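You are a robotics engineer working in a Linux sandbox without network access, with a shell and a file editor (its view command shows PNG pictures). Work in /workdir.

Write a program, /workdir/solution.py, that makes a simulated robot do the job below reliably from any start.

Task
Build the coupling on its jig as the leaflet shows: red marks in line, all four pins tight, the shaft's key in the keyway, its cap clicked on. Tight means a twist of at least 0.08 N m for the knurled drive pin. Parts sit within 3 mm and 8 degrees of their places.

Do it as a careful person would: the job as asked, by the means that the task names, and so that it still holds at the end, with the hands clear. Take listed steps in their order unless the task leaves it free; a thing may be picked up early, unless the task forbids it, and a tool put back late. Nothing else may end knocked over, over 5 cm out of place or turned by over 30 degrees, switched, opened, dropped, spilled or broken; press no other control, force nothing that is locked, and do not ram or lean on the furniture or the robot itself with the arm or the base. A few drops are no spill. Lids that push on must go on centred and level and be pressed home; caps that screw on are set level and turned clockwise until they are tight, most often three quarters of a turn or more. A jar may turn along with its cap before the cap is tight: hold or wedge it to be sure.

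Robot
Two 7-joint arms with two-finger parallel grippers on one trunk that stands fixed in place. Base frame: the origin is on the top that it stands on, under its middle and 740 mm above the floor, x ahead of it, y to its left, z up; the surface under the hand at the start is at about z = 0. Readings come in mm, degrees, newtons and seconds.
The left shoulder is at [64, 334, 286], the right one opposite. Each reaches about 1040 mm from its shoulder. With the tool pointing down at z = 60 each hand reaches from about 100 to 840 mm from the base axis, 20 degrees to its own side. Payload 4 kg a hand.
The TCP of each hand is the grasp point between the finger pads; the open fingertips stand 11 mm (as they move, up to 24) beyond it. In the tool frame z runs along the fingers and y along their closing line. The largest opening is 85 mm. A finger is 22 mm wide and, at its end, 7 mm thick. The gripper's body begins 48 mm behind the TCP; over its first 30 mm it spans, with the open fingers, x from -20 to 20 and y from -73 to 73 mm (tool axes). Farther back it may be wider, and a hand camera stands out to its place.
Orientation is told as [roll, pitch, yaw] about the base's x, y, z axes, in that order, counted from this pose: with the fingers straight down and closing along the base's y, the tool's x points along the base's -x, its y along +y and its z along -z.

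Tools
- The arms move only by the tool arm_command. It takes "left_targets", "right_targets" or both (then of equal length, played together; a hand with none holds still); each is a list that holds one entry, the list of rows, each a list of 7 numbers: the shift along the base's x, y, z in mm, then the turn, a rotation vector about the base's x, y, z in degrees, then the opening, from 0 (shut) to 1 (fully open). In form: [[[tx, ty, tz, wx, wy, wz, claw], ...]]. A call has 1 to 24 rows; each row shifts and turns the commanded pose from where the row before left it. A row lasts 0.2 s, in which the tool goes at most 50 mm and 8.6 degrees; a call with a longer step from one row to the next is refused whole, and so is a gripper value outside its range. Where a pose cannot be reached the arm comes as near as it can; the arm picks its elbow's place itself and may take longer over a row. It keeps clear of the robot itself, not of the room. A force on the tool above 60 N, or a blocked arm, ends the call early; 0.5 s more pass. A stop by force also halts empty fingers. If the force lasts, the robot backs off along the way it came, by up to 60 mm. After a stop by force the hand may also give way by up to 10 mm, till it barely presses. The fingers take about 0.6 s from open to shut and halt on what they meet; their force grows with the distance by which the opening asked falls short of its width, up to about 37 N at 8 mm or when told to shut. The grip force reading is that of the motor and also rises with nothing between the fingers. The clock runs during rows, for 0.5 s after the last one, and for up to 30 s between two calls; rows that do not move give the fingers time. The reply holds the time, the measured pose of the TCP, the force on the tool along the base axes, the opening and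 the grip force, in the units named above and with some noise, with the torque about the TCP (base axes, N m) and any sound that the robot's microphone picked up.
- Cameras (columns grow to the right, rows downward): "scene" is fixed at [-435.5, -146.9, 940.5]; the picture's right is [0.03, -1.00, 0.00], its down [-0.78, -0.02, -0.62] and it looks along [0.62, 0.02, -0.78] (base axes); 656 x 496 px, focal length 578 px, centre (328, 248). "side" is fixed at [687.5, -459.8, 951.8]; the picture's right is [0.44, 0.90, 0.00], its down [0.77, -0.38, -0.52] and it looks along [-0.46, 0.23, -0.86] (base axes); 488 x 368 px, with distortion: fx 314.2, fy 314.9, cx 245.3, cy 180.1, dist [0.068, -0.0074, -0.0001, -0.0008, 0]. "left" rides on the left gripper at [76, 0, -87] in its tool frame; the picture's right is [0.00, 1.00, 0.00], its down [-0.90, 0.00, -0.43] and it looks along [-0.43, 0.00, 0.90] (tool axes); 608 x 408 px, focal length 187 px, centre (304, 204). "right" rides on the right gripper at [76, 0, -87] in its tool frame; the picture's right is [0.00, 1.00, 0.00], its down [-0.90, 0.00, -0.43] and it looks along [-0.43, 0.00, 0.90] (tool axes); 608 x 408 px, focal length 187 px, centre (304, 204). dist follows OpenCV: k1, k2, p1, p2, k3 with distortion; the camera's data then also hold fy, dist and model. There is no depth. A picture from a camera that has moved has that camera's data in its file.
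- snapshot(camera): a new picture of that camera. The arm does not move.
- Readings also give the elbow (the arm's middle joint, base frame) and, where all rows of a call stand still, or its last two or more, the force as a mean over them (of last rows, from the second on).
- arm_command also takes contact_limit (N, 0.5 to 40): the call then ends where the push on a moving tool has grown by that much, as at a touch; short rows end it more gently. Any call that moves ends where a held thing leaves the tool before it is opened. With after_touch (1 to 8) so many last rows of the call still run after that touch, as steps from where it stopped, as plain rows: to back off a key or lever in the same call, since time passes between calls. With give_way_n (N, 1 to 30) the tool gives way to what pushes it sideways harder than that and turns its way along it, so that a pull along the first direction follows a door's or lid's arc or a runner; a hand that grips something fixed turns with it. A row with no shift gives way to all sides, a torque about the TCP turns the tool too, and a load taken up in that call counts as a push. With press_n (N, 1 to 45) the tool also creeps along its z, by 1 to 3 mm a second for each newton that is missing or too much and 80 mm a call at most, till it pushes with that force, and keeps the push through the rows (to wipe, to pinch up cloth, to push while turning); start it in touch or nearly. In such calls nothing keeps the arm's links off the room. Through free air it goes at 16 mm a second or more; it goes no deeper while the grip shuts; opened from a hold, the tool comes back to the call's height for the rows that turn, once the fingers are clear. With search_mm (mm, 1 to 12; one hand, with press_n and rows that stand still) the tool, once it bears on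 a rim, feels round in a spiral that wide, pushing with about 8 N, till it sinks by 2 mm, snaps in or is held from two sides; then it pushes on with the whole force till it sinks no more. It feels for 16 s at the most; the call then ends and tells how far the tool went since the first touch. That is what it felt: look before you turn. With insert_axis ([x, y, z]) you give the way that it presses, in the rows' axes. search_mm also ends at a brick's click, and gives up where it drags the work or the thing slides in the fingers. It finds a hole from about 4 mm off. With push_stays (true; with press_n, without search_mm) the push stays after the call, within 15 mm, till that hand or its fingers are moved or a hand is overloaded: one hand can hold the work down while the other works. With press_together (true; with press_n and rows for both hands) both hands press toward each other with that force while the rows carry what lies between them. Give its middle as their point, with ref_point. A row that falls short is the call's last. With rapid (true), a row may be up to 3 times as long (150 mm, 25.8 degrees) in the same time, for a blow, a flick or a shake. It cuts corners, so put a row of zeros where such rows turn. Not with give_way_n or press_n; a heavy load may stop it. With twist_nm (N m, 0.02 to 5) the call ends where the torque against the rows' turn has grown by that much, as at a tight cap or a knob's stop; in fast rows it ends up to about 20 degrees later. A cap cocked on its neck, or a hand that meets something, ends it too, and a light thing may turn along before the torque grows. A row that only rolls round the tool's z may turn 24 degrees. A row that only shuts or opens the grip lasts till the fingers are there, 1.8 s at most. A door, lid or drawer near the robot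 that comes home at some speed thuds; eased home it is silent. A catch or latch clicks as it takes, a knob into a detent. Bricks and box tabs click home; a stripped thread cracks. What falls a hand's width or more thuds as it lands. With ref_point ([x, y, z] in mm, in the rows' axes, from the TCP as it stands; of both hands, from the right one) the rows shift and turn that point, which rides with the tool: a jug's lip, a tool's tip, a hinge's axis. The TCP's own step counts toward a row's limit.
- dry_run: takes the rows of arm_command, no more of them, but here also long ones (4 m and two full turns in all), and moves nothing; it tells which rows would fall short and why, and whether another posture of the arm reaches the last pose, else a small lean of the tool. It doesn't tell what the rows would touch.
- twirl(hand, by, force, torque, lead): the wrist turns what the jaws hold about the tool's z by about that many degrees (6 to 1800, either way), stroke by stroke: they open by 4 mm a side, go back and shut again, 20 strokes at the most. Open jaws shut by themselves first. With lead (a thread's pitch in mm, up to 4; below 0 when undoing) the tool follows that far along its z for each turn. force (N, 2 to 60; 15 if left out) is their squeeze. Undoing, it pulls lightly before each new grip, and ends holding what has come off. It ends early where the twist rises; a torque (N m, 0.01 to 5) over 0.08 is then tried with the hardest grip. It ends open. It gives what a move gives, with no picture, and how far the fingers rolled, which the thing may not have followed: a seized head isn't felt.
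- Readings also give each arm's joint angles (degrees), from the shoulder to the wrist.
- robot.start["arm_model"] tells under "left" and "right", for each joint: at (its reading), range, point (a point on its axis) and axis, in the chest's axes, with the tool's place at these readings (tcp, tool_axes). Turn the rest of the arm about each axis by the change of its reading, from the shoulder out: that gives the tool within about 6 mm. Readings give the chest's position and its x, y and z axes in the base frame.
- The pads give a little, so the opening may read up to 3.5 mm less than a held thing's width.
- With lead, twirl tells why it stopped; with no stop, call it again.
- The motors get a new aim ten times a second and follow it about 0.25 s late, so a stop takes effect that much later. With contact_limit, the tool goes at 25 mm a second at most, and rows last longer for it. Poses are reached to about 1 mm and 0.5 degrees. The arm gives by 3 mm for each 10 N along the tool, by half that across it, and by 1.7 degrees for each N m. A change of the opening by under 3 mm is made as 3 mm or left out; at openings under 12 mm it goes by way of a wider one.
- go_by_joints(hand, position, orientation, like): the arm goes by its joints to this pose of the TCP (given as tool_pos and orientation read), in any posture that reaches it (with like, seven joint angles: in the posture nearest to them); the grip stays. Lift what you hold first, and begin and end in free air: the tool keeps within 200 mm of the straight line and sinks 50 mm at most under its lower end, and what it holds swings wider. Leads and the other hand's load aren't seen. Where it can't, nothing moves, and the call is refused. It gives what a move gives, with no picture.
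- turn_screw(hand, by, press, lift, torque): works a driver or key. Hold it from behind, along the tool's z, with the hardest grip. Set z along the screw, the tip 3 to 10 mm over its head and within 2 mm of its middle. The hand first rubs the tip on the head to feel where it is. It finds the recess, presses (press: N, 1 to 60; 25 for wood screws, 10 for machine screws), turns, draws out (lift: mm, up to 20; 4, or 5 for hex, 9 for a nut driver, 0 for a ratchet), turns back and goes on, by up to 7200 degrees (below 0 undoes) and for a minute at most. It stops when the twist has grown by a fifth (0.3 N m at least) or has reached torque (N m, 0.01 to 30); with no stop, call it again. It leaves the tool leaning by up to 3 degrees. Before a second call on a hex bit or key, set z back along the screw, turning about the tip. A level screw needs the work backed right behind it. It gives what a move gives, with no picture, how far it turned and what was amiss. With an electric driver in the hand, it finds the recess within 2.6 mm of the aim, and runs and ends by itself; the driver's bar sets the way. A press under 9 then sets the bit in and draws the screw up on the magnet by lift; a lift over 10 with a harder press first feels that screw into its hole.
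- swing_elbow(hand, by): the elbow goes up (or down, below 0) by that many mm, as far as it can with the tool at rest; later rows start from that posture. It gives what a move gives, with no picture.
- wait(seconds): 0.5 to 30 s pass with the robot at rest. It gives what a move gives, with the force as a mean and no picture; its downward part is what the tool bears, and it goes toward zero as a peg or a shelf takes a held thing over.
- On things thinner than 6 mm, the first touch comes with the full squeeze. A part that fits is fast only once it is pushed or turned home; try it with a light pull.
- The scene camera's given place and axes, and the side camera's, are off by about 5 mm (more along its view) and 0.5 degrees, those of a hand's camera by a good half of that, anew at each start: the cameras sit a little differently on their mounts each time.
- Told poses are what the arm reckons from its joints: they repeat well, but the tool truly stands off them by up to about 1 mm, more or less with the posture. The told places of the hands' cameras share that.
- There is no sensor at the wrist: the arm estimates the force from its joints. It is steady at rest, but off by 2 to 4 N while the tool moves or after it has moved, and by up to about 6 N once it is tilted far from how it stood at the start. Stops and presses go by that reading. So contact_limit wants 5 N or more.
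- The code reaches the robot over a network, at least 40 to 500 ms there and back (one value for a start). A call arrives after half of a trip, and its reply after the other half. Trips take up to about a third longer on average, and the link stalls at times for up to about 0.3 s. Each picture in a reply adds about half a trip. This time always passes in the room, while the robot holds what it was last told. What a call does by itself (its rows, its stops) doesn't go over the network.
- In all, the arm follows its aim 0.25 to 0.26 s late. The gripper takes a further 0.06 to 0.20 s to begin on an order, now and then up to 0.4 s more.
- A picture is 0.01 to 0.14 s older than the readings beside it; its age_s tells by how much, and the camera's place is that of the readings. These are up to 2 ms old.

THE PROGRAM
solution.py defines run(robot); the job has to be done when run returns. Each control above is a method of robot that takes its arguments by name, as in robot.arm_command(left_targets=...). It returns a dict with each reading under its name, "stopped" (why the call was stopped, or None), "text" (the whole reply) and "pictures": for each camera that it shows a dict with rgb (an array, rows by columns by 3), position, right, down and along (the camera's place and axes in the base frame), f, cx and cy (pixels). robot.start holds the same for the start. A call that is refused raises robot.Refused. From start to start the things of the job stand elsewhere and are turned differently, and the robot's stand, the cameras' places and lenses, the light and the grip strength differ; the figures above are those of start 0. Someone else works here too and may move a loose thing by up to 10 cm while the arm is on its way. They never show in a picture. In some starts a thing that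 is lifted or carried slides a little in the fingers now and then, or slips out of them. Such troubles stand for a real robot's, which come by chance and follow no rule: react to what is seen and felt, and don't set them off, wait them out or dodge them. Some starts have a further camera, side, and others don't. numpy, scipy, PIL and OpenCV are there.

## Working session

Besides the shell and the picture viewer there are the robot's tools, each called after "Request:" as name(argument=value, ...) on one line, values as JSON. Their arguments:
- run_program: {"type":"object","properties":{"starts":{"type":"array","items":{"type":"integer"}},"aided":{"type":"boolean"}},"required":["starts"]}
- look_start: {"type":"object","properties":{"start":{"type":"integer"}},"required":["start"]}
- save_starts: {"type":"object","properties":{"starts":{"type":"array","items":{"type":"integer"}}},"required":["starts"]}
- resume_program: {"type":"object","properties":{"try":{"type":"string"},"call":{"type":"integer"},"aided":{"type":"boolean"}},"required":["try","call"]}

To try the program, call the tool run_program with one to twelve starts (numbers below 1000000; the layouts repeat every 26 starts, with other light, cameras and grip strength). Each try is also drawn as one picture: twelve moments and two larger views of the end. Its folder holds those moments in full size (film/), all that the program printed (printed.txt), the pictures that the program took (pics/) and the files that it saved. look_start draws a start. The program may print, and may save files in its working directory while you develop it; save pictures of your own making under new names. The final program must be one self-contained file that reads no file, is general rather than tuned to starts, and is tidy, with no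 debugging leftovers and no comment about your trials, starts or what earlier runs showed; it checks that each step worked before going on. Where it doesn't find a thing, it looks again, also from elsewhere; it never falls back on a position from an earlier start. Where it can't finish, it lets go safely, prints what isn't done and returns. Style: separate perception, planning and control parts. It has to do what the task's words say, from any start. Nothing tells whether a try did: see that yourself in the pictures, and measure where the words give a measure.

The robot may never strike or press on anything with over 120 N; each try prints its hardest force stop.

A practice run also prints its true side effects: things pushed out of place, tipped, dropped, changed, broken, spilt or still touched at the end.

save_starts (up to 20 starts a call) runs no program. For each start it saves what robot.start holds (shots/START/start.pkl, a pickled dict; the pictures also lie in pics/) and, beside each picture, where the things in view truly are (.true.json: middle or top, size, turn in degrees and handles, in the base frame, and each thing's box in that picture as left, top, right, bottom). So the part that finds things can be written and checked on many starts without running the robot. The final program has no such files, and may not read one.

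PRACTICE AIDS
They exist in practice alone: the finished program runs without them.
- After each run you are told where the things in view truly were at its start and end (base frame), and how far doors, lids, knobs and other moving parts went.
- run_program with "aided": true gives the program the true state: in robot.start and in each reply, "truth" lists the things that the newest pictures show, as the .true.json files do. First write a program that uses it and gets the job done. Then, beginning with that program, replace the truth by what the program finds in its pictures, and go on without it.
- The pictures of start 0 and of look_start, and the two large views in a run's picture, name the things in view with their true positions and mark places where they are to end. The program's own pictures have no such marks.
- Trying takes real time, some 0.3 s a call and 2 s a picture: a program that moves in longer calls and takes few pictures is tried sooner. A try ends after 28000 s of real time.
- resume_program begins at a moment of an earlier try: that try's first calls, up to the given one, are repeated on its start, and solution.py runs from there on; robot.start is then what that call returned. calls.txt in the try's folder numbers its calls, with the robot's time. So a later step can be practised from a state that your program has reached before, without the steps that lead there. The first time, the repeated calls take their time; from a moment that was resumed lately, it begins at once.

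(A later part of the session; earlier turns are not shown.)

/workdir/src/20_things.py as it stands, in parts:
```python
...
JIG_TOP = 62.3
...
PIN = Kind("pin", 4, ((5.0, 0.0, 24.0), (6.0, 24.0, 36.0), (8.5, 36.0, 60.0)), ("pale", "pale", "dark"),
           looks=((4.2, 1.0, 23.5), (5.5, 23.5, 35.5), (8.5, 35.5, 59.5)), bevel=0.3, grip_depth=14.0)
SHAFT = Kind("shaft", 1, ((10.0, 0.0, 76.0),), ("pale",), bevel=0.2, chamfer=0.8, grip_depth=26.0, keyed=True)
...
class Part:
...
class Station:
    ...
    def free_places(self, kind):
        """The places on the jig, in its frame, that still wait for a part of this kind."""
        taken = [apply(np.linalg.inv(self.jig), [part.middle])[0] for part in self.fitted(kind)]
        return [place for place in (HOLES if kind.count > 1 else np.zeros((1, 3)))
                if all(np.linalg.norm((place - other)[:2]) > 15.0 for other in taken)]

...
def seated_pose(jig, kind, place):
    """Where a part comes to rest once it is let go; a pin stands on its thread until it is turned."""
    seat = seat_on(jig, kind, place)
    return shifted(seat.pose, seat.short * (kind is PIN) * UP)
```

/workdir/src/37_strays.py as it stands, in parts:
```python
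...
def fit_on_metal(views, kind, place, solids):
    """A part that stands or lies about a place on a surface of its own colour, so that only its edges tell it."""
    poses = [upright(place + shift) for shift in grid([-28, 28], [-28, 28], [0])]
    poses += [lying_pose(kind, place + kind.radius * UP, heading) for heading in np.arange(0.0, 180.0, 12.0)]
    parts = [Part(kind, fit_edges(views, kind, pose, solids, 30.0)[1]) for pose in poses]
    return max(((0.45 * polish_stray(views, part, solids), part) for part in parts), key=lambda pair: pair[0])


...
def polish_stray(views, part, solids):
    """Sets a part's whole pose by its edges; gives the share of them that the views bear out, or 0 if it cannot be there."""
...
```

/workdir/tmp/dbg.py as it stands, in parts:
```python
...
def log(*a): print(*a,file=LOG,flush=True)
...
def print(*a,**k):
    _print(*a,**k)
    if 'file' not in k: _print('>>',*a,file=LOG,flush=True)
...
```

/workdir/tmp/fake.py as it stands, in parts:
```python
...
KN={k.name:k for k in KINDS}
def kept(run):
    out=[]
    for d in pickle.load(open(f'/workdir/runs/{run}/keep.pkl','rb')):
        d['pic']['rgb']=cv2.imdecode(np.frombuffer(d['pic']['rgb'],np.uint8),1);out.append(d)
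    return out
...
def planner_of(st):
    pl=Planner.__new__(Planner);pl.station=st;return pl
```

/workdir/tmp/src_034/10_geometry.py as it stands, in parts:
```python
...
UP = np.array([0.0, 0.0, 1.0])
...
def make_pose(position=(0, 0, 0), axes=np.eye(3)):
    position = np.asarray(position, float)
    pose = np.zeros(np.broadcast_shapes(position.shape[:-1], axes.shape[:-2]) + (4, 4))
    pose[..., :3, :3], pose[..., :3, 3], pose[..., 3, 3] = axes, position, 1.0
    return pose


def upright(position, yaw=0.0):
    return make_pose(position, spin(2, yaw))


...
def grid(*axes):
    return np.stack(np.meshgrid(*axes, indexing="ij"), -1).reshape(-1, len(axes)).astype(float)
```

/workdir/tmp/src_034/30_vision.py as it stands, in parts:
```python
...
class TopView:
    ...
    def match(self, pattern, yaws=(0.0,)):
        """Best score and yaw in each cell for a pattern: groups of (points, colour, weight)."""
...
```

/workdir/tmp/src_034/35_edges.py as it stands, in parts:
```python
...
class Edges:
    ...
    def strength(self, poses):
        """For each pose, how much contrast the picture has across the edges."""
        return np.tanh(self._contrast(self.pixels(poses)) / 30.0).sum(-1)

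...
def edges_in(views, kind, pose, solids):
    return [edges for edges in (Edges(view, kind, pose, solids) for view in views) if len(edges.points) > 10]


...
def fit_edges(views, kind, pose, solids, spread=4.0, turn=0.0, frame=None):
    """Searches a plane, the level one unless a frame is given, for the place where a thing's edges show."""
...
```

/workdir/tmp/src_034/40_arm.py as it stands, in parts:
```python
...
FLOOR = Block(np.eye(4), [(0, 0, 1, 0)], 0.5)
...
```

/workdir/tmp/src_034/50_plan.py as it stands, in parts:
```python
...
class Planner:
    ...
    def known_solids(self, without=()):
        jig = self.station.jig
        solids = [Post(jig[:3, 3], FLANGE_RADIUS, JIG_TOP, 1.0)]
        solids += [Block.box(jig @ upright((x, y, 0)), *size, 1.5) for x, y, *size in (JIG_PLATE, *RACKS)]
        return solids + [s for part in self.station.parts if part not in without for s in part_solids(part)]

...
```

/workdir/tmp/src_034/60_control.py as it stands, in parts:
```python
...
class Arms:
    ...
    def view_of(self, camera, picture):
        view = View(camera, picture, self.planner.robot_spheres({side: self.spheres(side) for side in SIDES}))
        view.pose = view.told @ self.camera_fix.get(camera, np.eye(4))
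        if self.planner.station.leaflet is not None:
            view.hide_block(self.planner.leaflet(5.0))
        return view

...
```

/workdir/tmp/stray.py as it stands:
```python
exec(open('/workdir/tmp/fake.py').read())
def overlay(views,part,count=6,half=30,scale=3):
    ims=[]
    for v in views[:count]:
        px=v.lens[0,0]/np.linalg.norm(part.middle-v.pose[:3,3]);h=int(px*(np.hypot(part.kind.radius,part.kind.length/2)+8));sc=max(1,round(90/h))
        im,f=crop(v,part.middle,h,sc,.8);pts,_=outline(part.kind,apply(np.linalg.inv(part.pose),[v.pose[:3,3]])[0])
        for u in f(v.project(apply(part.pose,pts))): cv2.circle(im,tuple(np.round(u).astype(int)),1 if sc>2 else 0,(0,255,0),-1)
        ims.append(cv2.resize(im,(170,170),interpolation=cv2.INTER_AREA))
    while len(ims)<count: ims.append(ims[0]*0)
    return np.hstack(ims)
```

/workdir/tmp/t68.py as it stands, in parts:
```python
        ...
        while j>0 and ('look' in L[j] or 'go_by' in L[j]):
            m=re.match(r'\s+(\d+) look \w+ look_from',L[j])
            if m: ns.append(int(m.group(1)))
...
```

Request:
run_program(starts=[1,8,10,15,20,24], aided=true)

```text
start 1: the program ran to its end; ended at 5408 s after 1741 calls; force stops 0; side effects: none; picture: runs/038_start1/film.png
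truly, at the start (base frame, mm): buffer bush middle [185.0, 194.0, 12.0], turned 176.0 degrees; buffer bush middle [260.0, -74.0, 12.0], turned 73.0 degrees; buffer bush middle [384.0, -171.0, 12.0], turned -83.0 degrees; buffer bush middle [91.0, -70.0, 12.0], turned 24.0 degrees; centring spigot middle [152.0, -27.0, 17.0], turned -120.0 degrees; bronze spacer middle [250.0, 285.0, 5.0], turned 44.0 degrees; coupling flange middle [209.0, 498.0, 15.0], turned 27.0 degrees; keyed shaft middle [333.0, 226.0, 38.0], turned -144.0 degrees; shaft cap middle [99.0, 166.0, 9.0], turned -160.0 degrees; knurled drive pin middle [370.0, 66.0, 9.0], turned 66.0 degrees; knurled drive pin middle [293.0, 90.0, 9.0], turned 13.0 degrees; knurled drive pin middle [-44.0, -114.0, 9.0], turned -178.0 degrees; knurled drive pin middle [219.0, -252.0, 9.0], turned 115.0 degrees; leaflet middle [538.0, 103.0, 133.0], turned -83.0 degrees; buffer box middle [600.0, 540.0, 26.0], turned -82.0 degrees
truly, at the end (base frame, mm): buffer bush middle [169.0, 49.0, 58.0], turned 104.0 degrees; buffer bush middle [232.0, 49.0, 58.0], turned 46.0 degrees; buffer bush middle [231.0, 111.0, 58.0], turned -104.0 degrees; buffer bush middle [169.0, 111.0, 58.0], turned 75.0 degrees; centring spigot middle [200.0, 80.0, 63.0], turned -150.0 degrees; bronze spacer middle [200.0, 80.0, 67.0], turned 121.0 degrees; coupling flange middle [200.0, 80.0, 87.0], turned -89.0 degrees; keyed shaft middle [204.0, 80.0, 134.0], turned -77.0 degrees; shaft cap middle [96.0, 35.0, 13.0], turned -48.0 degrees; knurled drive pin middle [169.0, 48.0, 80.0], turned -91.0 degrees; knurled drive pin middle [168.0, 111.0, 80.0], turned 75.0 degrees; knurled drive pin middle [231.0, 111.0, 80.0], turned 55.0 degrees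; knurled drive pin middle [231.0, 49.0, 80.0], turned -44.0 degrees
put in pin 3: INJECTED drop at [319. -65.  26.] tilt 88 from jig 188
The pin was found again.
put in the shaft, key in the keyway: INJECTED drop at [316. 223.  58.] tilt 0 from jig 185
put in the shaft, key in the keyway: INJECTED drop at [201.  81. 160.] tilt 0 from jig 2
The shaft was found again.
put in the shaft, key in the keyway: the shaft is not where it was
The shaft was not found.
put in the shaft, key in the keyway: no shaft is in sight
The shaft was found again.
click on the cap: INJECTED drop at [193.  86. 181.] tilt 0 from jig 9
The cap was not found.
click on the cap: no cap is in sight
The cap was not found.
click on the cap: no cap is in sight
The cap was not found.
click on the cap: no cap is in sight
The cap was not found.
click on the cap: no cap is in sight
The cap was not found.
click on the cap: no cap is in sight
The cap was not found.
click on the cap: no cap is in sight
The cap was not found.
click on the cap: no cap is in sight
The cap was not found.
click on the cap: no cap is in sight
The cap was not found.
click on the cap: no cap is in sight
Not done: click on the cap

start 8: the program ran to its end; ended at 2661 s after 857 calls; force stops 0; side effects: none; picture: runs/038_start8/film.png
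truly, at the start (base frame, mm): buffer bush middle [428.0, -431.0, 12.0], turned -143.0 degrees; buffer bush middle [126.0, -117.0, 12.0], turned -103.0 degrees; buffer bush middle [351.0, -392.0, 12.0], turned 82.0 degrees; buffer bush middle [262.0, -552.0, 12.0], turned -50.0 degrees; centring spigot middle [168.0, -331.0, 17.0], turned 15.0 degrees; bronze spacer middle [402.0, -156.0, 5.0], turned 62.0 degrees; coupling flange middle [223.0, 204.0, 15.0], turned 84.0 degrees; keyed shaft middle [176.0, -245.0, 38.0], turned 53.0 degrees; shaft cap middle [109.0, -174.0, 9.0], turned -61.0 degrees; knurled drive pin middle [258.0, -44.0, 9.0], turned 172.0 degrees; knurled drive pin middle [277.0, -379.0, 9.0], turned -36.0 degrees; knurled drive pin middle [325.0, -455.0, 9.0], turned 118.0 degrees; knurled drive pin middle [378.0, -229.0, 9.0], turned 156.0 degrees; leaflet middle [573.0, -304.0, 133.0], turned -86.0 degrees
truly, at the end (base frame, mm): buffer bush middle [282.0, -251.0, 58.0], turned -75.0 degrees; buffer bush middle [220.0, -251.0, 58.0], turned -15.0 degrees; buffer bush middle [282.0, -189.0, 58.0], turned -165.0 degrees; buffer bush middle [219.0, -189.0, 58.0], turned 14.0 degrees; centring spigot middle [250.0, -220.0, 63.0], turned 97.0 degrees; bronze spacer middle [250.0, -220.0, 67.0], turned 18.0 degrees; coupling flange middle [251.0, -220.0, 87.0], turned -90.0 degrees; keyed shaft middle [249.0, -220.0, 118.0], turned -91.0 degrees; shaft cap middle [251.0, -220.0, 150.0], turned -2.0 degrees; knurled drive pin middle [282.0, -189.0, 80.0], turned 46.0 degrees; knurled drive pin middle [219.0, -189.0, 80.0], turned 178.0 degrees; knurled drive pin middle [282.0, -251.0, 80.0], turned -29.0 degrees; knurled drive pin middle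 [220.0, -251.0, 80.0], turned -75.0 degrees; spot drill middle [340.0, 805.0, 48.0], turned 90.0 degrees
put in the spigot: INJECTED drop at [ 200. -328.   64.] tilt 3 from jig 118
The spigot was found again.
put in the spigot: INJECTED drop at [ 290. -398.   63.] tilt 75 from jig 182
The spigot was found again.
put in the spigot: INJECTED drop at [ 327. -371.   36.] tilt 2 from jig 170
The spigot was found again.
put in the spigot: INJECTED drop at [ 380. -113.   36.] tilt 56 from jig 169
The spigot was found again.
The coupling is built.

start 10: the program ran to its end; ended at 3071 s after 940 calls; force stops 0; side effects: none; picture: runs/038_start10/film.png
truly, at the start (base frame, mm): buffer bush middle [378.0, -126.0, 12.0], turned 108.0 degrees; buffer bush middle [498.0, -214.0, 12.0], turned -58.0 degrees; buffer bush middle [395.0, -484.0, 12.0], turned -40.0 degrees; buffer bush middle [203.0, -338.0, 12.0], turned -152.0 degrees; centring spigot middle [325.0, -48.0, 17.0], turned -34.0 degrees; bronze spacer middle [-27.0, -195.0, 5.0], turned 55.0 degrees; coupling flange middle [38.0, 179.0, 15.0], turned -134.0 degrees; keyed shaft middle [207.0, -36.0, 38.0], turned -113.0 degrees; shaft cap middle [-87.0, -99.0, 9.0], turned 18.0 degrees; knurled drive pin middle [524.0, -329.0, 9.0], turned 99.0 degrees; knurled drive pin middle [319.0, -374.0, 9.0], turned -55.0 degrees; knurled drive pin middle [397.0, -285.0, 9.0], turned -47.0 degrees; knurled drive pin middle [424.0, -262.0, 9.0], turned -48.0 degrees; leaflet middle [534.0, -1.0, 133.0], turned -31.0 degrees
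truly, at the end (base frame, mm): buffer bush middle [261.0, -235.0, 58.0], turned 150.0 degrees; buffer bush middle [306.0, -191.0, 58.0], turned -60.0 degrees; buffer bush middle [218.0, -191.0, 58.0], turned 119.0 degrees; buffer bush middle [262.0, -147.0, 58.0], turned 150.0 degrees; centring spigot middle [262.0, -191.0, 63.0], turned -34.0 degrees; bronze spacer middle [262.0, -191.0, 67.0], turned 147.0 degrees; coupling flange middle [262.0, -191.0, 87.0], turned -45.0 degrees; keyed shaft middle [261.0, -192.0, 118.0], turned -46.0 degrees; shaft cap middle [262.0, -191.0, 150.0], turned 119.0 degrees; knurled drive pin middle [262.0, -235.0, 80.0], turned -71.0 degrees; knurled drive pin middle [218.0, -191.0, 80.0], turned -9.0 degrees; knurled drive pin middle [262.0, -147.0, 80.0], turned 104.0 degrees; knurled drive pin middle [306.0, -191.0, 80.0], turned -33.0 degrees; buffer box middle [219.0, 417.0, 26.0], turned -37.0 degrees
put in bush 1: INJECTED drop at [ 426. -174.   33.] tilt 0 from jig 165
The bush was found again.
put in the spigot: INJECTED drop at [ 306. -150.  100.] tilt 0 from jig 61
The spigot was found again.
put in the spigot: INJECTED drop at [ 403. -135.   37.] tilt 1 from jig 153
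The spigot was found again.
put in the spigot: INJECTED drop at [ 411. -193.   34.] tilt 21 from jig 149
The spigot was found again.
put in pin 4: the pin slipped in the fingers
The pin was found again.
The coupling is built.

start 15: the program ran to its end; ended at 3110 s after 901 calls; force stops 0; side effects: none; picture: runs/038_start15/film.png
truly, at the start (base frame, mm): buffer bush middle [314.0, -290.0, 12.0], turned -153.0 degrees; buffer bush middle [215.0, -448.0, 12.0], turned -123.0 degrees; buffer bush middle [-15.0, -343.0, 12.0], turned 170.0 degrees; buffer bush middle [98.0, -127.0, 12.0], turned 149.0 degrees; centring spigot middle [215.0, 53.0, 17.0], turned -97.0 degrees; bronze spacer middle [341.0, -153.0, 5.0], turned -69.0 degrees; coupling flange middle [266.0, 189.0, 15.0], turned -18.0 degrees; keyed shaft middle [104.0, 166.0, 38.0], turned -54.0 degrees; shaft cap middle [123.0, -60.0, 9.0], turned 137.0 degrees; knurled drive pin middle [182.0, -326.0, 9.0], turned -125.0 degrees; knurled drive pin middle [-26.0, -425.0, 9.0], turned 158.0 degrees; knurled drive pin middle [241.0, -276.0, 9.0], turned -12.0 degrees; knurled drive pin middle [30.0, -152.0, 9.0], turned 171.0 degrees; leaflet middle [522.0, -266.0, 133.0], turned -87.0 degrees; coupling carton middle [590.0, -690.0, 65.0], turned -93.0 degrees
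truly, at the end (base frame, mm): buffer bush middle [232.0, -201.0, 58.0], turned -105.0 degrees; buffer bush middle [231.0, -139.0, 58.0], turned -44.0 degrees; buffer bush middle [169.0, -139.0, 58.0], turned -105.0 degrees; buffer bush middle [169.0, -201.0, 58.0], turned 105.0 degrees; centring spigot middle [200.0, -170.0, 63.0], turned -97.0 degrees; bronze spacer middle [200.0, -170.0, 67.0], turned -60.0 degrees; coupling flange middle [200.0, -170.0, 87.0], turned -90.0 degrees; keyed shaft middle [199.0, -170.0, 118.0], turned -89.0 degrees; shaft cap middle [200.0, -170.0, 150.0], turned 170.0 degrees; knurled drive pin middle [231.0, -138.0, 80.0], turned 32.0 degrees; knurled drive pin middle [232.0, -201.0, 80.0], turned -12.0 degrees; knurled drive pin middle [169.0, -139.0, 80.0], turned 73.0 degrees; knurled drive pin middle [170.0, -201.0, 80.0], turned -178.0 degrees
put on the spacer: INJECTED drop at [ 337. -155.   33.] tilt 1 from jig 137
The spacer was found again.
put on the spacer: the hand did not get hold of the spacer
put on the flange, red marks in line: INJECTED drop at [ 210. -139.  113.] tilt 1 from jig 32
The flange was found again.
put on the flange, red marks in line: INJECTED drop at [283.  -7.  32.] tilt 0 from jig 183
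The flange was found again.
put in pin 3: the hand did not get hold of the pin
put in pin 3: INJECTED drop at [280. -27.  28.] tilt 75 from jig 164
The pin was found again.
The coupling is built.

start 20: the program ran to its end; ended at 2890 s after 847 calls; force stops 0; side effects: none; picture: runs/038_start20/film.png
truly, at the start (base frame, mm): buffer bush middle [361.0, 39.0, 12.0], turned 14.0 degrees; buffer bush middle [324.0, 107.0, 12.0], turned -85.0 degrees; buffer bush middle [370.0, 183.0, 12.0], turned 15.0 degrees; buffer bush middle [210.0, -295.0, 12.0], turned 19.0 degrees; centring spigot middle [307.0, 306.0, 17.0], turned -163.0 degrees; bronze spacer middle [118.0, 213.0, 5.0], turned -74.0 degrees; coupling flange middle [200.0, 497.0, 15.0], turned -177.0 degrees; keyed shaft middle [119.0, 382.0, 38.0], turned -115.0 degrees; shaft cap middle [283.0, 213.0, 9.0], turned 109.0 degrees; knurled drive pin middle [287.0, -339.0, 9.0], turned -118.0 degrees; knurled drive pin middle [232.0, -224.0, 9.0], turned 38.0 degrees; knurled drive pin middle [143.0, -189.0, 9.0], turned 134.0 degrees; knurled drive pin middle [135.0, 31.0, 9.0], turned 163.0 degrees; leaflet middle [555.0, 4.0, 133.0], turned -95.0 degrees; coupling carton middle [640.0, -440.0, 65.0], turned -93.0 degrees
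truly, at the end (base frame, mm): buffer bush middle [218.0, 49.0, 58.0], turned 45.0 degrees; buffer bush middle [281.0, 111.0, 58.0], turned -75.0 degrees; buffer bush middle [281.0, 49.0, 58.0], turned -45.0 degrees; buffer bush middle [219.0, 112.0, 58.0], turned 13.0 degrees; centring spigot middle [250.0, 80.0, 63.0], turned 137.0 degrees; coupling flange middle [250.0, 80.0, 87.0], turned -90.0 degrees; keyed shaft middle [248.0, 80.0, 118.0], turned -89.0 degrees; shaft cap middle [250.0, 80.0, 150.0], turned 99.0 degrees; knurled drive pin middle [218.0, 49.0, 80.0], turned 157.0 degrees; knurled drive pin middle [219.0, 112.0, 80.0], turned 154.0 degrees; knurled drive pin middle [281.0, 111.0, 80.0], turned 6.0 degrees; knurled drive pin middle [281.0, 49.0, 80.0], turned -43.0 degrees
put in pin 1: INJECTED drop at [ 308. -194.   24.] tilt 84 from jig 279
The pin was found again.
put in pin 3: INJECTED drop at [298. -77.  24.] tilt 89 from jig 164
The pin was found again.
put in the shaft, key in the keyway: INJECTED drop at [164. 394.  58.] tilt 10 from jig 326
The shaft was found again.
put in the shaft, key in the keyway: INJECTED drop at [358. 220.  47.] tilt 41 from jig 178
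The shaft was found again.
The coupling is built.

start 24: the program ran to its end; ended at 2884 s after 895 calls; force stops 0; side effects: none; picture: runs/038_start24/film.png
truly, at the start (base frame, mm): buffer bush middle [34.0, 94.0, 12.0], turned -161.0 degrees; buffer bush middle [134.0, 355.0, 12.0], turned 133.0 degrees; buffer bush middle [139.0, -97.0, 12.0], turned -163.0 degrees; buffer bush middle [237.0, -177.0, 12.0], turned -37.0 degrees; centring spigot middle [353.0, 246.0, 17.0], turned 39.0 degrees; bronze spacer middle [170.0, 496.0, 5.0], turned -32.0 degrees; coupling flange middle [148.0, 647.0, 15.0], turned 123.0 degrees; keyed shaft middle [419.0, 131.0, 38.0], turned 70.0 degrees; shaft cap middle [112.0, 247.0, 9.0], turned 102.0 degrees; knurled drive pin middle [215.0, 268.0, 14.0], turned 124.0 degrees; knurled drive pin middle [273.0, 271.0, 14.0], turned 80.0 degrees; knurled drive pin middle [403.0, -98.0, 9.0], turned -37.0 degrees; knurled drive pin middle [262.0, 21.0, 9.0], turned 86.0 degrees; leaflet middle [582.0, 201.0, 133.0], turned -86.0 degrees; buffer box middle [650.0, 640.0, 26.0], turned -82.0 degrees
truly, at the end (base frame, mm): buffer bush middle [281.0, 211.0, 58.0], turned 135.0 degrees; buffer bush middle [219.0, 212.0, 58.0], turned 135.0 degrees; buffer bush middle [219.0, 149.0, 58.0], turned 167.0 degrees; buffer bush middle [281.0, 149.0, 58.0], turned -105.0 degrees; centring spigot middle [250.0, 180.0, 63.0], turned 114.0 degrees; bronze spacer middle [250.0, 180.0, 67.0], turned -91.0 degrees; coupling flange middle [250.0, 180.0, 87.0], turned -90.0 degrees; keyed shaft middle [248.0, 180.0, 118.0], turned -92.0 degrees; shaft cap middle [250.0, 180.0, 150.0], turned 65.0 degrees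; knurled drive pin middle [281.0, 211.0, 80.0], turned 91.0 degrees; knurled drive pin middle [219.0, 212.0, 80.0], turned -56.0 degrees; knurled drive pin middle [219.0, 150.0, 80.0], turned -108.0 degrees; knurled drive pin middle [281.0, 149.0, 80.0], turned -33.0 degrees
make room: the right arm was stopped on its way: stopped (right hand): the held thing left the tool; the commanded pose is now the measured one
The pin was found again.
put in the spigot: INJECTED drop at [376. 190.  37.] tilt 0 from jig 127
The spigot was found again.
put in the spigot: INJECTED drop at [372. 189.  46.] tilt 1 from jig 123
The spigot was found again.
put in the spigot: INJECTED drop at [396.  72.  34.] tilt 43 from jig 182
The spigot was found again.
put in the spigot: INJECTED drop at [404.  68.  42.] tilt 0 from jig 191
The spigot was found again.
The coupling is built.
```

```bash
cd /workdir; flt(){ grep -v look_from | cut -c1-220 | awk '/go_by/{if(!/stopped/ && !hold) next} /TRANSFER/{hold=1} /^>>/{hold=0} {print}'; }; sed -n '/STEP put in the shaft/,$p' runs/038_start1/log.txt | flt | grep -v "go_by\|set_opening\| move " | head -90
```

```text
STEP put in the shaft, key in the keyway after call 615
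   617 look left confirm
     refine shaft 0.56 err [ 0.6 -1.6  0. ] tilt 0/0 yaw 126
   619 look left confirm
     refine shaft 0.43 err [ 0.1 -2.3  0. ] tilt 0/0 yaw 126
     refine shaft 0.43 err [ 0.1 -2.3  0. ] tilt 0/0 yaw 126
   625 look right confirm
     refine shaft 0.73 err [ 0.1 -0.8  0. ] tilt 0/0 yaw 126
TRANSFER shaft [333.1 225.2  38. ] right  0 0 20.0 40.0 0.8 [63.7 50.4 -0.  60.1  0.  69.5 69.3] [ 71.1  23.6   0.   99.    0.   57.4 116.4]
   628 look right confirm
     refine shaft 0.79 err [ 0.3 -1.1  0. ] tilt 0/0 yaw 0
   636 2195.4 travel wait r {'seconds': 1.0} [315.3, 223.7, 94.1] [-0.6, 1.1, -1.0] 27.2 
   638 2197.9 carry_out wait r {'seconds': 0.5} [316.3, 223.3, 94.1] [-2.2, 1.7, -0.5] 19.6 
>> put in the shaft, key in the keyway: INJECTED drop at [316. 223.  58.] tilt 0 from jig 185
   647 look right confirm
     refine shaft 0.68 err [-0.9 -0.4  0. ] tilt 0/0 yaw -5
TRANSFER shaft [330.1 221.6  38. ] right  0 0 20.0 40.0 0.9 [63.8 49.7  0.  61.5  0.  68.8 40.5] [71.1 23.6  0.  99.   0.  57.4 93.9]
   650 look right confirm
     refine shaft 0.58 err [-0.4 -0.3  0. ] tilt 0/0 yaw 2
   661 2245.4 travel wait r {'seconds': 1.0} [199.6, 80.4, 192.7] [-1.6, 0.3, 0.7] 28.4 
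   663 2248.1 carry_out wait r {'seconds': 0.5} [200.5, 81.2, 195.9] [0.4, 1.0, 6.4] 0.0 
>> put in the shaft, key in the keyway: INJECTED drop at [201.  81. 160.] tilt 0 from jig 2
     seat shaft 0.26 False err [ -4.6   0.6 -15.7] tilt 0/10 yaw 13
     spots [array([-58.6, 220.6,   0. ]), array([-58.6, -49.4,   0. ]), array([-58.6,  40.6,   0. ]), array([ -58.6, -178.4,    0. ])]
     stray shaft at [-58.6 220.6  26. ] [684, 688, 690, 692] sure 0.00 [-57.7 235.   51.9] err [-261.7  155.   -82.1] tilt 171/10 4s
     refine shaft 0.04 err [-314.4   91.8  -96. ] tilt 0/10 yaw -167
     stray shaft at [-58.6 -49.4  26. ] [702, 704, 706, 708] sure 0.02 [-33.8 -47.1  29.5] err [-237.8 -127.1 -104.5] tilt 17/10 4s
     refine shaft 0.03 err [-321.5 -107.8  -96. ] tilt 0/10 yaw -167
     stray shaft at [ -58.6 -178.4   26. ] [711, 713, 715, 717] sure 0.00 [ -86.6 -160.8   50.9] err [-290.6 -240.8  -83.1] tilt 14/10 4s
     refine shaft 0.03 err [-314.1 -232.3  -96. ] tilt 0/10 yaw -167
>> The shaft was found again.
   719 look left confirm
     refine shaft 0.32 err [-8.8  4.5  2.5] tilt 4/10 yaw -1
     refine shaft 0.29 err [-43.9 -84.1 -96. ] tilt 0/10 yaw -167
>> put in the shaft, key in the keyway: the shaft is not where it was
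     seat shaft 0.22 False err [ -4.2   0.  -15.7] tilt 0/10 yaw 14
     spots [array([-62.5, 223.6,   0. ]), array([-62.5, -85.4,   0. ]), array([-62.5, 286.6,   0. ]), array([-62.5,  55.6,   0. ])]
     stray shaft at [-62.5 223.6  26. ] [742, 746, 748, 750] sure 0.00 [-56.1 224.3  50.1] err [-260.1  144.3  -83.9] tilt 169/10 3s
     refine shaft 0.03 err [-317.2   95.2  -96. ] tilt 0/10 yaw -167
     stray shaft at [-62.5 -85.4  26. ] [759, 762, 765, 768] sure 0.00 [-41.3 -61.1  34. ] err [-245.3 -141.1 -100. ] tilt 55/10 5s
     refine shaft 0.02 err [-310.1 -155.9  -96. ] tilt 0/10 yaw -167
     stray shaft at [-62.5 286.6  26. ] [774, 777, 780, 783] sure 0.00 [-81.5 267.4  56.1] err [-285.5  187.4  -77.9] tilt 32/10 4s
     refine shaft 0.04 err [-310.   256.6  -96. ] tilt 0/10 yaw -167
     stray shaft at [-62.5  55.6  26. ] [791, 793, 796, 798] sure 0.03 [-39.7  41.   28.6] err [-243.7  -39.  -105.4] tilt 69/10 6s
     refine shaft 0.02 err [-286.1   -1.3  -96. ] tilt 0/10 yaw -167
     stray shaft at [199.3  80.3 110. ] [721, 723, 725, 727] sure 0.10 [242.5  85.4  95.7] err [ 38.5   5.4 -38.3] tilt 86/10 16s
     spots [array([-134.5,  610.6,    0. ]), array([-362.5,  523.6,    0. ]), array([-545.5, -286.4,    0. ]), array([-80.5, 586.6,   0. ])]
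     stray shaft at [-134.5  610.6   26. ] [825, 827, 829, 831] sure 0.07 [-153.1  600.4    8.3] err [-357.1  520.4 -125.7] tilt 84/10 4s
     refine shaft 0.03 err [-313.4  527.   -96. ] tilt 0/10 yaw -167
     stray shaft at [-362.5  523.6   26. ] [834, 836, 838, 840] sure 0.03 [-384.9  497.4   48. ] err [-588.9  417.4  -86. ] tilt 4/10 yaw -167 4s
     refine shaft 0.02 err [-534.3  441.8  -96. ] tilt 0/10 yaw -167
     stray shaft at [-545.5 -286.4   26. ] [847, 849, 851, 853] sure 0.01 [-531.9 -310.     7. ] err [-735.9 -390.  -127. ] tilt 96/10 4s
     refine shaft 0.08 err [-728.7 -420.   -96. ] tilt 0/10 yaw -167
     stray shaft at [-80.5 586.6  26. ] [860, 862, 864, 866] sure 0.01 [-93.1 577.2  11.9] err [-297.1  497.2 -122.1] tilt 122/10 3s
     refine shaft 0.04 err [-323.   505.7  -96. ] tilt 0/10 yaw -167
     spots [array([ 516.5, -388.4,    0. ]), array([-119.5,  394.6,    0. ]), array([ 522.5, -454.4,    0. ]), array([-350.5,  628.6,    0. ])]
     stray shaft at [-119.5  394.6   26. ] [915, 918, 920, 923] sure 0.02 [-130.4  373.7   18.6] err [-334.4  293.7 -115.4] tilt 111/10 3s
     refine shaft 0.06 err [-326.2  342.6  -96. ] tilt 0/10 yaw -167
     stray shaft at [-350.5  628.6   26. ] [926, 928, 930, 932] sure 0.02 [-378.   651.1   30.4] err [-582.   571.1 -103.6] tilt 31/10 5s
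     refine shaft 0.04 err [-546.5  567.7  -96. ] tilt 0/10 yaw -167
>> The shaft was not found.
>> put in the shaft, key in the keyway: no shaft is in sight
     seat shaft 0.36 True err [ -4.6   0.6 -15.7] tilt 0/10 yaw 13
>> The shaft was found again.
STEP click on the cap after call 942
TRANSFER cap [ 99.  166.3   9. ] right  0 0 25.0 45.0 0.9 [ 85.4  39.4   0.   93.4   0.   47.2 -92.9] [ 71.1  23.    0.   98.2   0.   58.7 -63.6]
   946 look right confirm
     refine cap 0.90 err [-0.5  0.2  0. ] tilt 0/0
   955 3215.3 travel wait r {'seconds': 1.0} [192.7, 86.4, 200.6] [-0.8, 0.2, 1.3] 33.2 
   957 3217.8 carry_out wait r {'seconds': 0.5} [192.7, 86.4, 200.6] [-0.8, 0.2, 1.4] 0.0 
>> click on the cap: INJECTED drop at [193.  86. 181.] tilt 0 from jig 9
     seat cap 0.28 False err [103.4  45.6 137. ] tilt 0/90
     spots [array([92.3, 33.8,  0. ])]
     stray cap at [199.3  80.3 156.3] [961, 963, 965, 967] sure 0.00 [200.4  79.8 141.7] err [104.4  44.8 128.7] tilt 23/90 6s
     spots []
     spots []
>> The cap was not found.
>> click on the cap: no cap is in sight
     seat cap 0.24 False err [103.4  45.6 137. ] tilt 0/90
     spots [array([92.8, 33.8,  0. ])]
     stray cap at [199.3  80.3 156.3] [1048, 1050, 1052, 1054] sure 0.00 [198.9  80.3 141.5] err [102.9  45.3 128.5] tilt 13/90 4s
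     spots []
     spots []
>> The cap was not found.
>> click on the cap: no cap is in sight
     seat cap 0.21 False err [103.4  45.6 137. ] tilt 0/90
     spots [array([92.8, 33.8,  0. ])]
     stray cap at [199.3  80.3 156.3] [1136, 1138, 1140, 1142] sure 0.00 [200.6  79.8 141.8] err [104.6  44.8 128.8] tilt 23/90 5s
     spots []
     spots []
```

```bash
cd /workdir && cat tmp/mc_c.txt tmp/mc_d.txt | wc -l; grep -h "NONE\|LOOP\|Error" tmp/mc_c.txt tmp/mc_d.txt | cut -c1-200; grep -hc " D(\|D(" tmp/mc_c.txt tmp/mc_d.txt; cat tmp/t44a.txt tmp/t44b.txt | grep -c . ; grep "NONE\|FAIL" tmp/t44a.txt tmp/t44b.txt
```

```text
295
305 layout 7 pin contact [ 59. -27.] jig [ 190. -194.] NONE 107s
314 layout 11 shaft contact [ 85. 254.] jig [115. -25.] NONE 86s
352 layout 6 bush contact [ 55. -33.] jig [195. 313.] NONE 22s
373 layout 14 cap free [ 74. 272.] jig [ 76. -93.] NONE 10s
375 layout 7 cap contact [ 395. -189.] jig [-145.  -32.] NONE 11s
377 layout 21 spigot contact [  41. -271.] jig [ 162. -150.] NONE 29s
470 layout 22 spigot contact [445. 366.] jig [-296. -187.] NONE 125s
495 layout 0 pin contact [415. -77.] jig [-189.   26.] NONE 27s
8
2
25
tmp/t44a.txt:5 136s room:pinNONE room:pinNONE bus:l2/5 bus:r2/4 bus:r1/4 bus:r1/3 spi:l2/2 spa:l1/2 fla:l1/3 pin:r2/3 pin:r1/5 pin:l3/3 pin:NONE sha:l3/3 cap:l2/3
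```

```bash
cd /workdir && for k in bush spigot spacer flange pin shaft cap; do echo -n "$k T: "; grep -h "seat $k" runs/03[1-8]*/log.txt | grep True | awk '{print $3}' | sort | awk '{a[NR]=$1} END{print NR, a[1],a[2],a[3],a[4],a[5],"med",a[int(NR/2)]}'; echo -n "   F: "; grep -h "seat $k" runs/0[23]*/log.txt | grep False | awk '{print $3}' | sort -r | head -8 | tr '\n' ' '; echo; done; cat > tmp/t72.py <<'EOF'
exec(open('/workdir/tmp/stray.py').read())
K={d['n']:d for d in kept('038_start1')}
ns=[n for n in K if 664<n<676];print(ns)
V=[view_of(K[n])[0] for n in (721,723,725,727)];st=view_of(K[721])[1]
p=Part(SHAFT,seated_pose(st.jig,SHAFT,np.zeros(3)))
cv2.imwrite('tmp/o.png',cv2.resize(overlay(V,p,4),None,fx=1.8,fy=1.8,interpolation=cv2.INTER_CUBIC)[...,::-1])
EOF
python tmp/t72.py
```

```text
bush T: 143 0.50 0.52 0.52 0.52 0.52 med 0.64
   F: 0.40 0.37 0.36 0.36 0.36 0.35 0.35 0.35 
spigot T: 33 0.40 0.42 0.42 0.43 0.44 med 0.51
   F: 0.29 0.29 0.29 0.28 0.27 0.27 0.26 0.26 
spacer T: 33 0.53 0.60 0.62 0.64 0.64 med 0.69
   F: 0.19 0.13 0.12 0.10 0.09 0.09 0.08 0.08 
flange T: 33 0.60 0.61 0.62 0.63 0.64 med 0.69
   F: 0.18 0.15 
pin T: 132 0.39 0.44 0.48 0.49 0.49 med 0.59
   F: 0.28 0.26 0.24 0.22 0.22 0.22 0.22 0.21 
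shaft T: 32 0.36 0.49 0.50 0.51 0.51 med 0.55
   F: 0.26 0.25 0.25 0.24 0.23 0.23 0.22 0.21 
cap T: 31 0.59 0.68 0.69 0.69 0.69 med 0.75
   F: 0.29 0.28 0.27 0.24 0.24 0.24 0.23 0.23 
[667, 669, 671, 673, 675]
```

View /workdir/tmp/o.png

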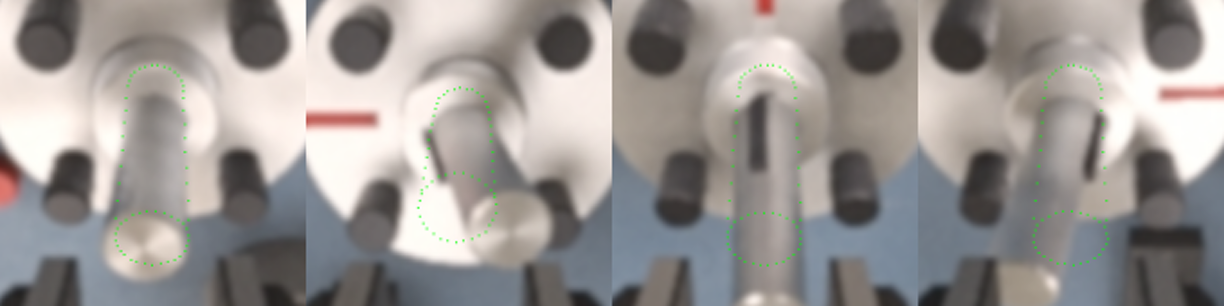

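```bash
cd /workdir && cat > tmp/t73.py <<'EOF'
exec(open('/workdir/tmp/stray.py').read())
import re,dataclasses
out=[]
for r in sorted(glob.glob('runs/03[2-8]_start*'))[int(sys.argv[1])::2]:
    if r[5:8] in('035','036'): continue
    L=open(r+'/log.txt').read().split('\n');K=None;ns=[];fresh=True
    for l in L:
        m=re.match(r'\s+(\d+) look \w+ look_from',l)
        if m:
            if not fresh: ns=[];fresh=True
            ns.append(int(m.group(1)));continue
        if 'go_by' in l: continue
        m=re.match(r'\s+seat (\w+) ([\d.]+) (\w+)',l)
        if m and fresh and m.group(1) in('shaft','spigot','pin'):
            if K is None: K={d['n']:d for d in kept(r[5:])}
            kind=KN[m.group(1)];VS=[view_of(K[n]) for n in ns[-4:]];V=[v for v,_ in VS];st=VS[-1][1]
            fitted=st.fitted(kind)
            if fitted and st.parts[-1] is fitted[-1] and (m.group(3)=='True' or kind is not PIN): parts=[fitted[-1]]
            else: parts=[Part(kind,seated_pose(st.jig,kind,p)) for p in st.free_places(kind)[:1]]
            for p in parts:
                S=planner_of(st).known_solids([p]);rr=kind.profile[-1][0]
                top=dataclasses.replace(kind,profile=((rr,kind.length-2*kind.chamfer-.5,kind.length),),looks=(),mouths=())
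                a,pose=fit_edges(V,kind,p.pose,S,1.0);b=fit_edges(V,top,p.pose,S,1.0)[0]
                print(kind.name,m.group(3),m.group(2),'%.2f top %.2f'%(a,b),r[5:],ns[-4:],flush=True)
        fresh=False
EOF
export OMP_NUM_THREADS=1 OPENBLAS_NUM_THREADS=1; (timeout 560 python tmp/t73.py 0 > tmp/t73a.txt 2>&1 &); timeout 560 python tmp/t73.py 1 > tmp/t73b.txt 2>&1; sleep 20; for k in shaft spigot pin; do cat tmp/t73?.txt | grep "^$k True" | sort -k6,6 | head -4; cat tmp/t73?.txt | grep "^$k False" | sort -k6,6r | head -3; done; tail -n 2 tmp/t73?.txt
```

```text
shaft True 0.36 0.35 top 0.27 038_start1 [936, 938, 940, 942]
shaft True 0.50 0.50 top 0.41 034_start72 [680, 682, 684, 686]
shaft True 0.58 0.58 top 0.45 032_start60 [583, 585, 587, 589]
shaft True 0.53 0.53 top 0.46 032_start55 [647, 649, 651, 653]
shaft False 0.22 0.21 top 0.27 038_start1 [721, 723, 725, 727]
shaft False 0.18 0.18 top 0.25 034_start74 [825, 827, 830, 832]
shaft False 0.19 0.22 top 0.25 033_start68 [585, 587, 589, 591]
spigot True 0.43 0.43 top 0.39 038_start1 [200, 202, 204, 206]
spigot True 0.44 0.44 top 0.45 037_start80 [210, 212, 214, 216]
spigot True 0.49 0.49 top 0.45 034_start69 [196, 198, 200, 202]
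spigot True 0.47 0.47 top 0.46 032_start62 [185, 187, 189, 191]
spigot False 0.22 0.24 top 0.27 032_start53 [175, 177, 179, 181]
spigot False 0.21 0.21 top 0.26 034_start70 [671, 673, 675, 677]
spigot False 0.22 0.22 top 0.24 034_start70 [1080, 1082, 1084, 1086]
pin True 0.55 0.55 top 0.35 038_start20 [309, 311, 313, 315]
pin True 0.54 0.54 top 0.37 032_start60 [263, 265, 267, 269]
pin True 0.49 0.49 top 0.38 034_start76 [593, 595, 597, 599]
pin True 0.56 0.56 top 0.38 034_start76 [567, 569, 571, 573]
pin False 0.22 0.22 top 0.23 038_start24 [114, 116, 118, 120]
pin False 0.21 0.17 top 0.19 037_start81 [371, 373, 375, 377]
pin False 0.21 0.19 top 0.19 034_start76 [628, 630, 632, 634]
==> tmp/t73a.txt <==
pin True 0.67 0.67 top 0.49 038_start24 [651, 653, 655, 657]
shaft True 0.54 0.54 top 0.58 038_start24 [860, 862, 864, 866]

==> tmp/t73b.txt <==
pin True 0.59 0.59 top 0.47 038_start8 [572, 574, 576, 578]
shaft True 0.56 0.56 top 0.52 038_start8 [819, 821, 823, 825]
```

```bash
cd /workdir && cat > tmp/t74.py <<'EOF'
exec(open('/workdir/tmp/stray.py').read())
K={d['n']:d for d in kept('038_start1')}
for ns in ((669,671,673,675),(721,723,725,727),(936,938,940,942)):
    V=[view_of(K[n])[0] for n in ns];st=view_of(K[ns[0]])[1];S=planner_of(st).known_solids()+[FLOOR]
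    level=st.jig[:3,3]+(JIG_TOP+40)*UP;t=time.time()
    s,p=fit_on_metal(V,SHAFT,level,S);print('now',round(s,2),p.middle,round(p.tilt),round(time.time()-t))
    t=time.time()
    E=edges_in(V,SHAFT,upright(level),S)
    G=grid(np.arange(-14,15,2),np.arange(-14,15,2),[0,-3,-6,-9,-12]);P=make_pose(level+G[:,2:]*UP,Rotation.from_rotvec(G*(1,1,0),degrees=True).as_matrix())
    sc=sum(e.strength(P) for e in E)
    for k in np.argsort(-sc)[:4]:
        q=Part(SHAFT,P[k]);sh=polish_stray(V,q,S);print('   ',G[k],round(sc[k]),round(sh,2),q.middle,round(q.tilt),round(time.time()-t))
print([t for t in K[721]['truth'] if 'keyed' in t['name']])
EOF
python tmp/t74.py
```

```text
now 0.19 [199.38  80.84 137.14] 2 5
    [ 0. 10. -3.] 109 0.59 [205.33  80.59 135.82] 10 0
    [ 2. 10. -3.] 98 0.6 [205.31  80.53 135.85] 10 0
    [-2. 10. -3.] 98 0.6 [205.26  80.56 135.66] 10 0
    [-2. 10. -6.] 97 0.58 [205.27  80.58 135.73] 10 0
now 0.17 [198.88  81.19 136.98] 2 5
    [-2. 10. -3.] 130 0.49 [205.11  81.19 135.62] 11 0
    [-2. 10. -6.] 127 0.61 [205.69  80.94 133.97] 9 0
    [-2.  8. -6.] 120 0.57 [205.56  80.96 133.95] 9 0
    [ 0. 10. -6.] 120 0.63 [205.76  80.92 133.95] 9 0
now 0.21 [202.12  81.38 138.14] 4 6
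    [-2.  8. -3.] 84 0.6 [205.01  81.31 134.92] 10 0
    [-2. 12. -3.] 84 0.61 [204.93  81.39 135.44] 10 0
    [-2. 10. -3.] 84 0.6 [204.96  81.38 135.43] 10 0
    [-2.  6. -3.] 82 0.59 [204.83  81.33 135.25] 9 0
[{'name': 'keyed shaft', 'centre': [204.0, 80.0, 134.0], 'size': [20.0, 23.0, 76.0], 'yaw': -77.0, 'tilt': 10, 'foot_top_z': [94.0, 173.0]}]
```

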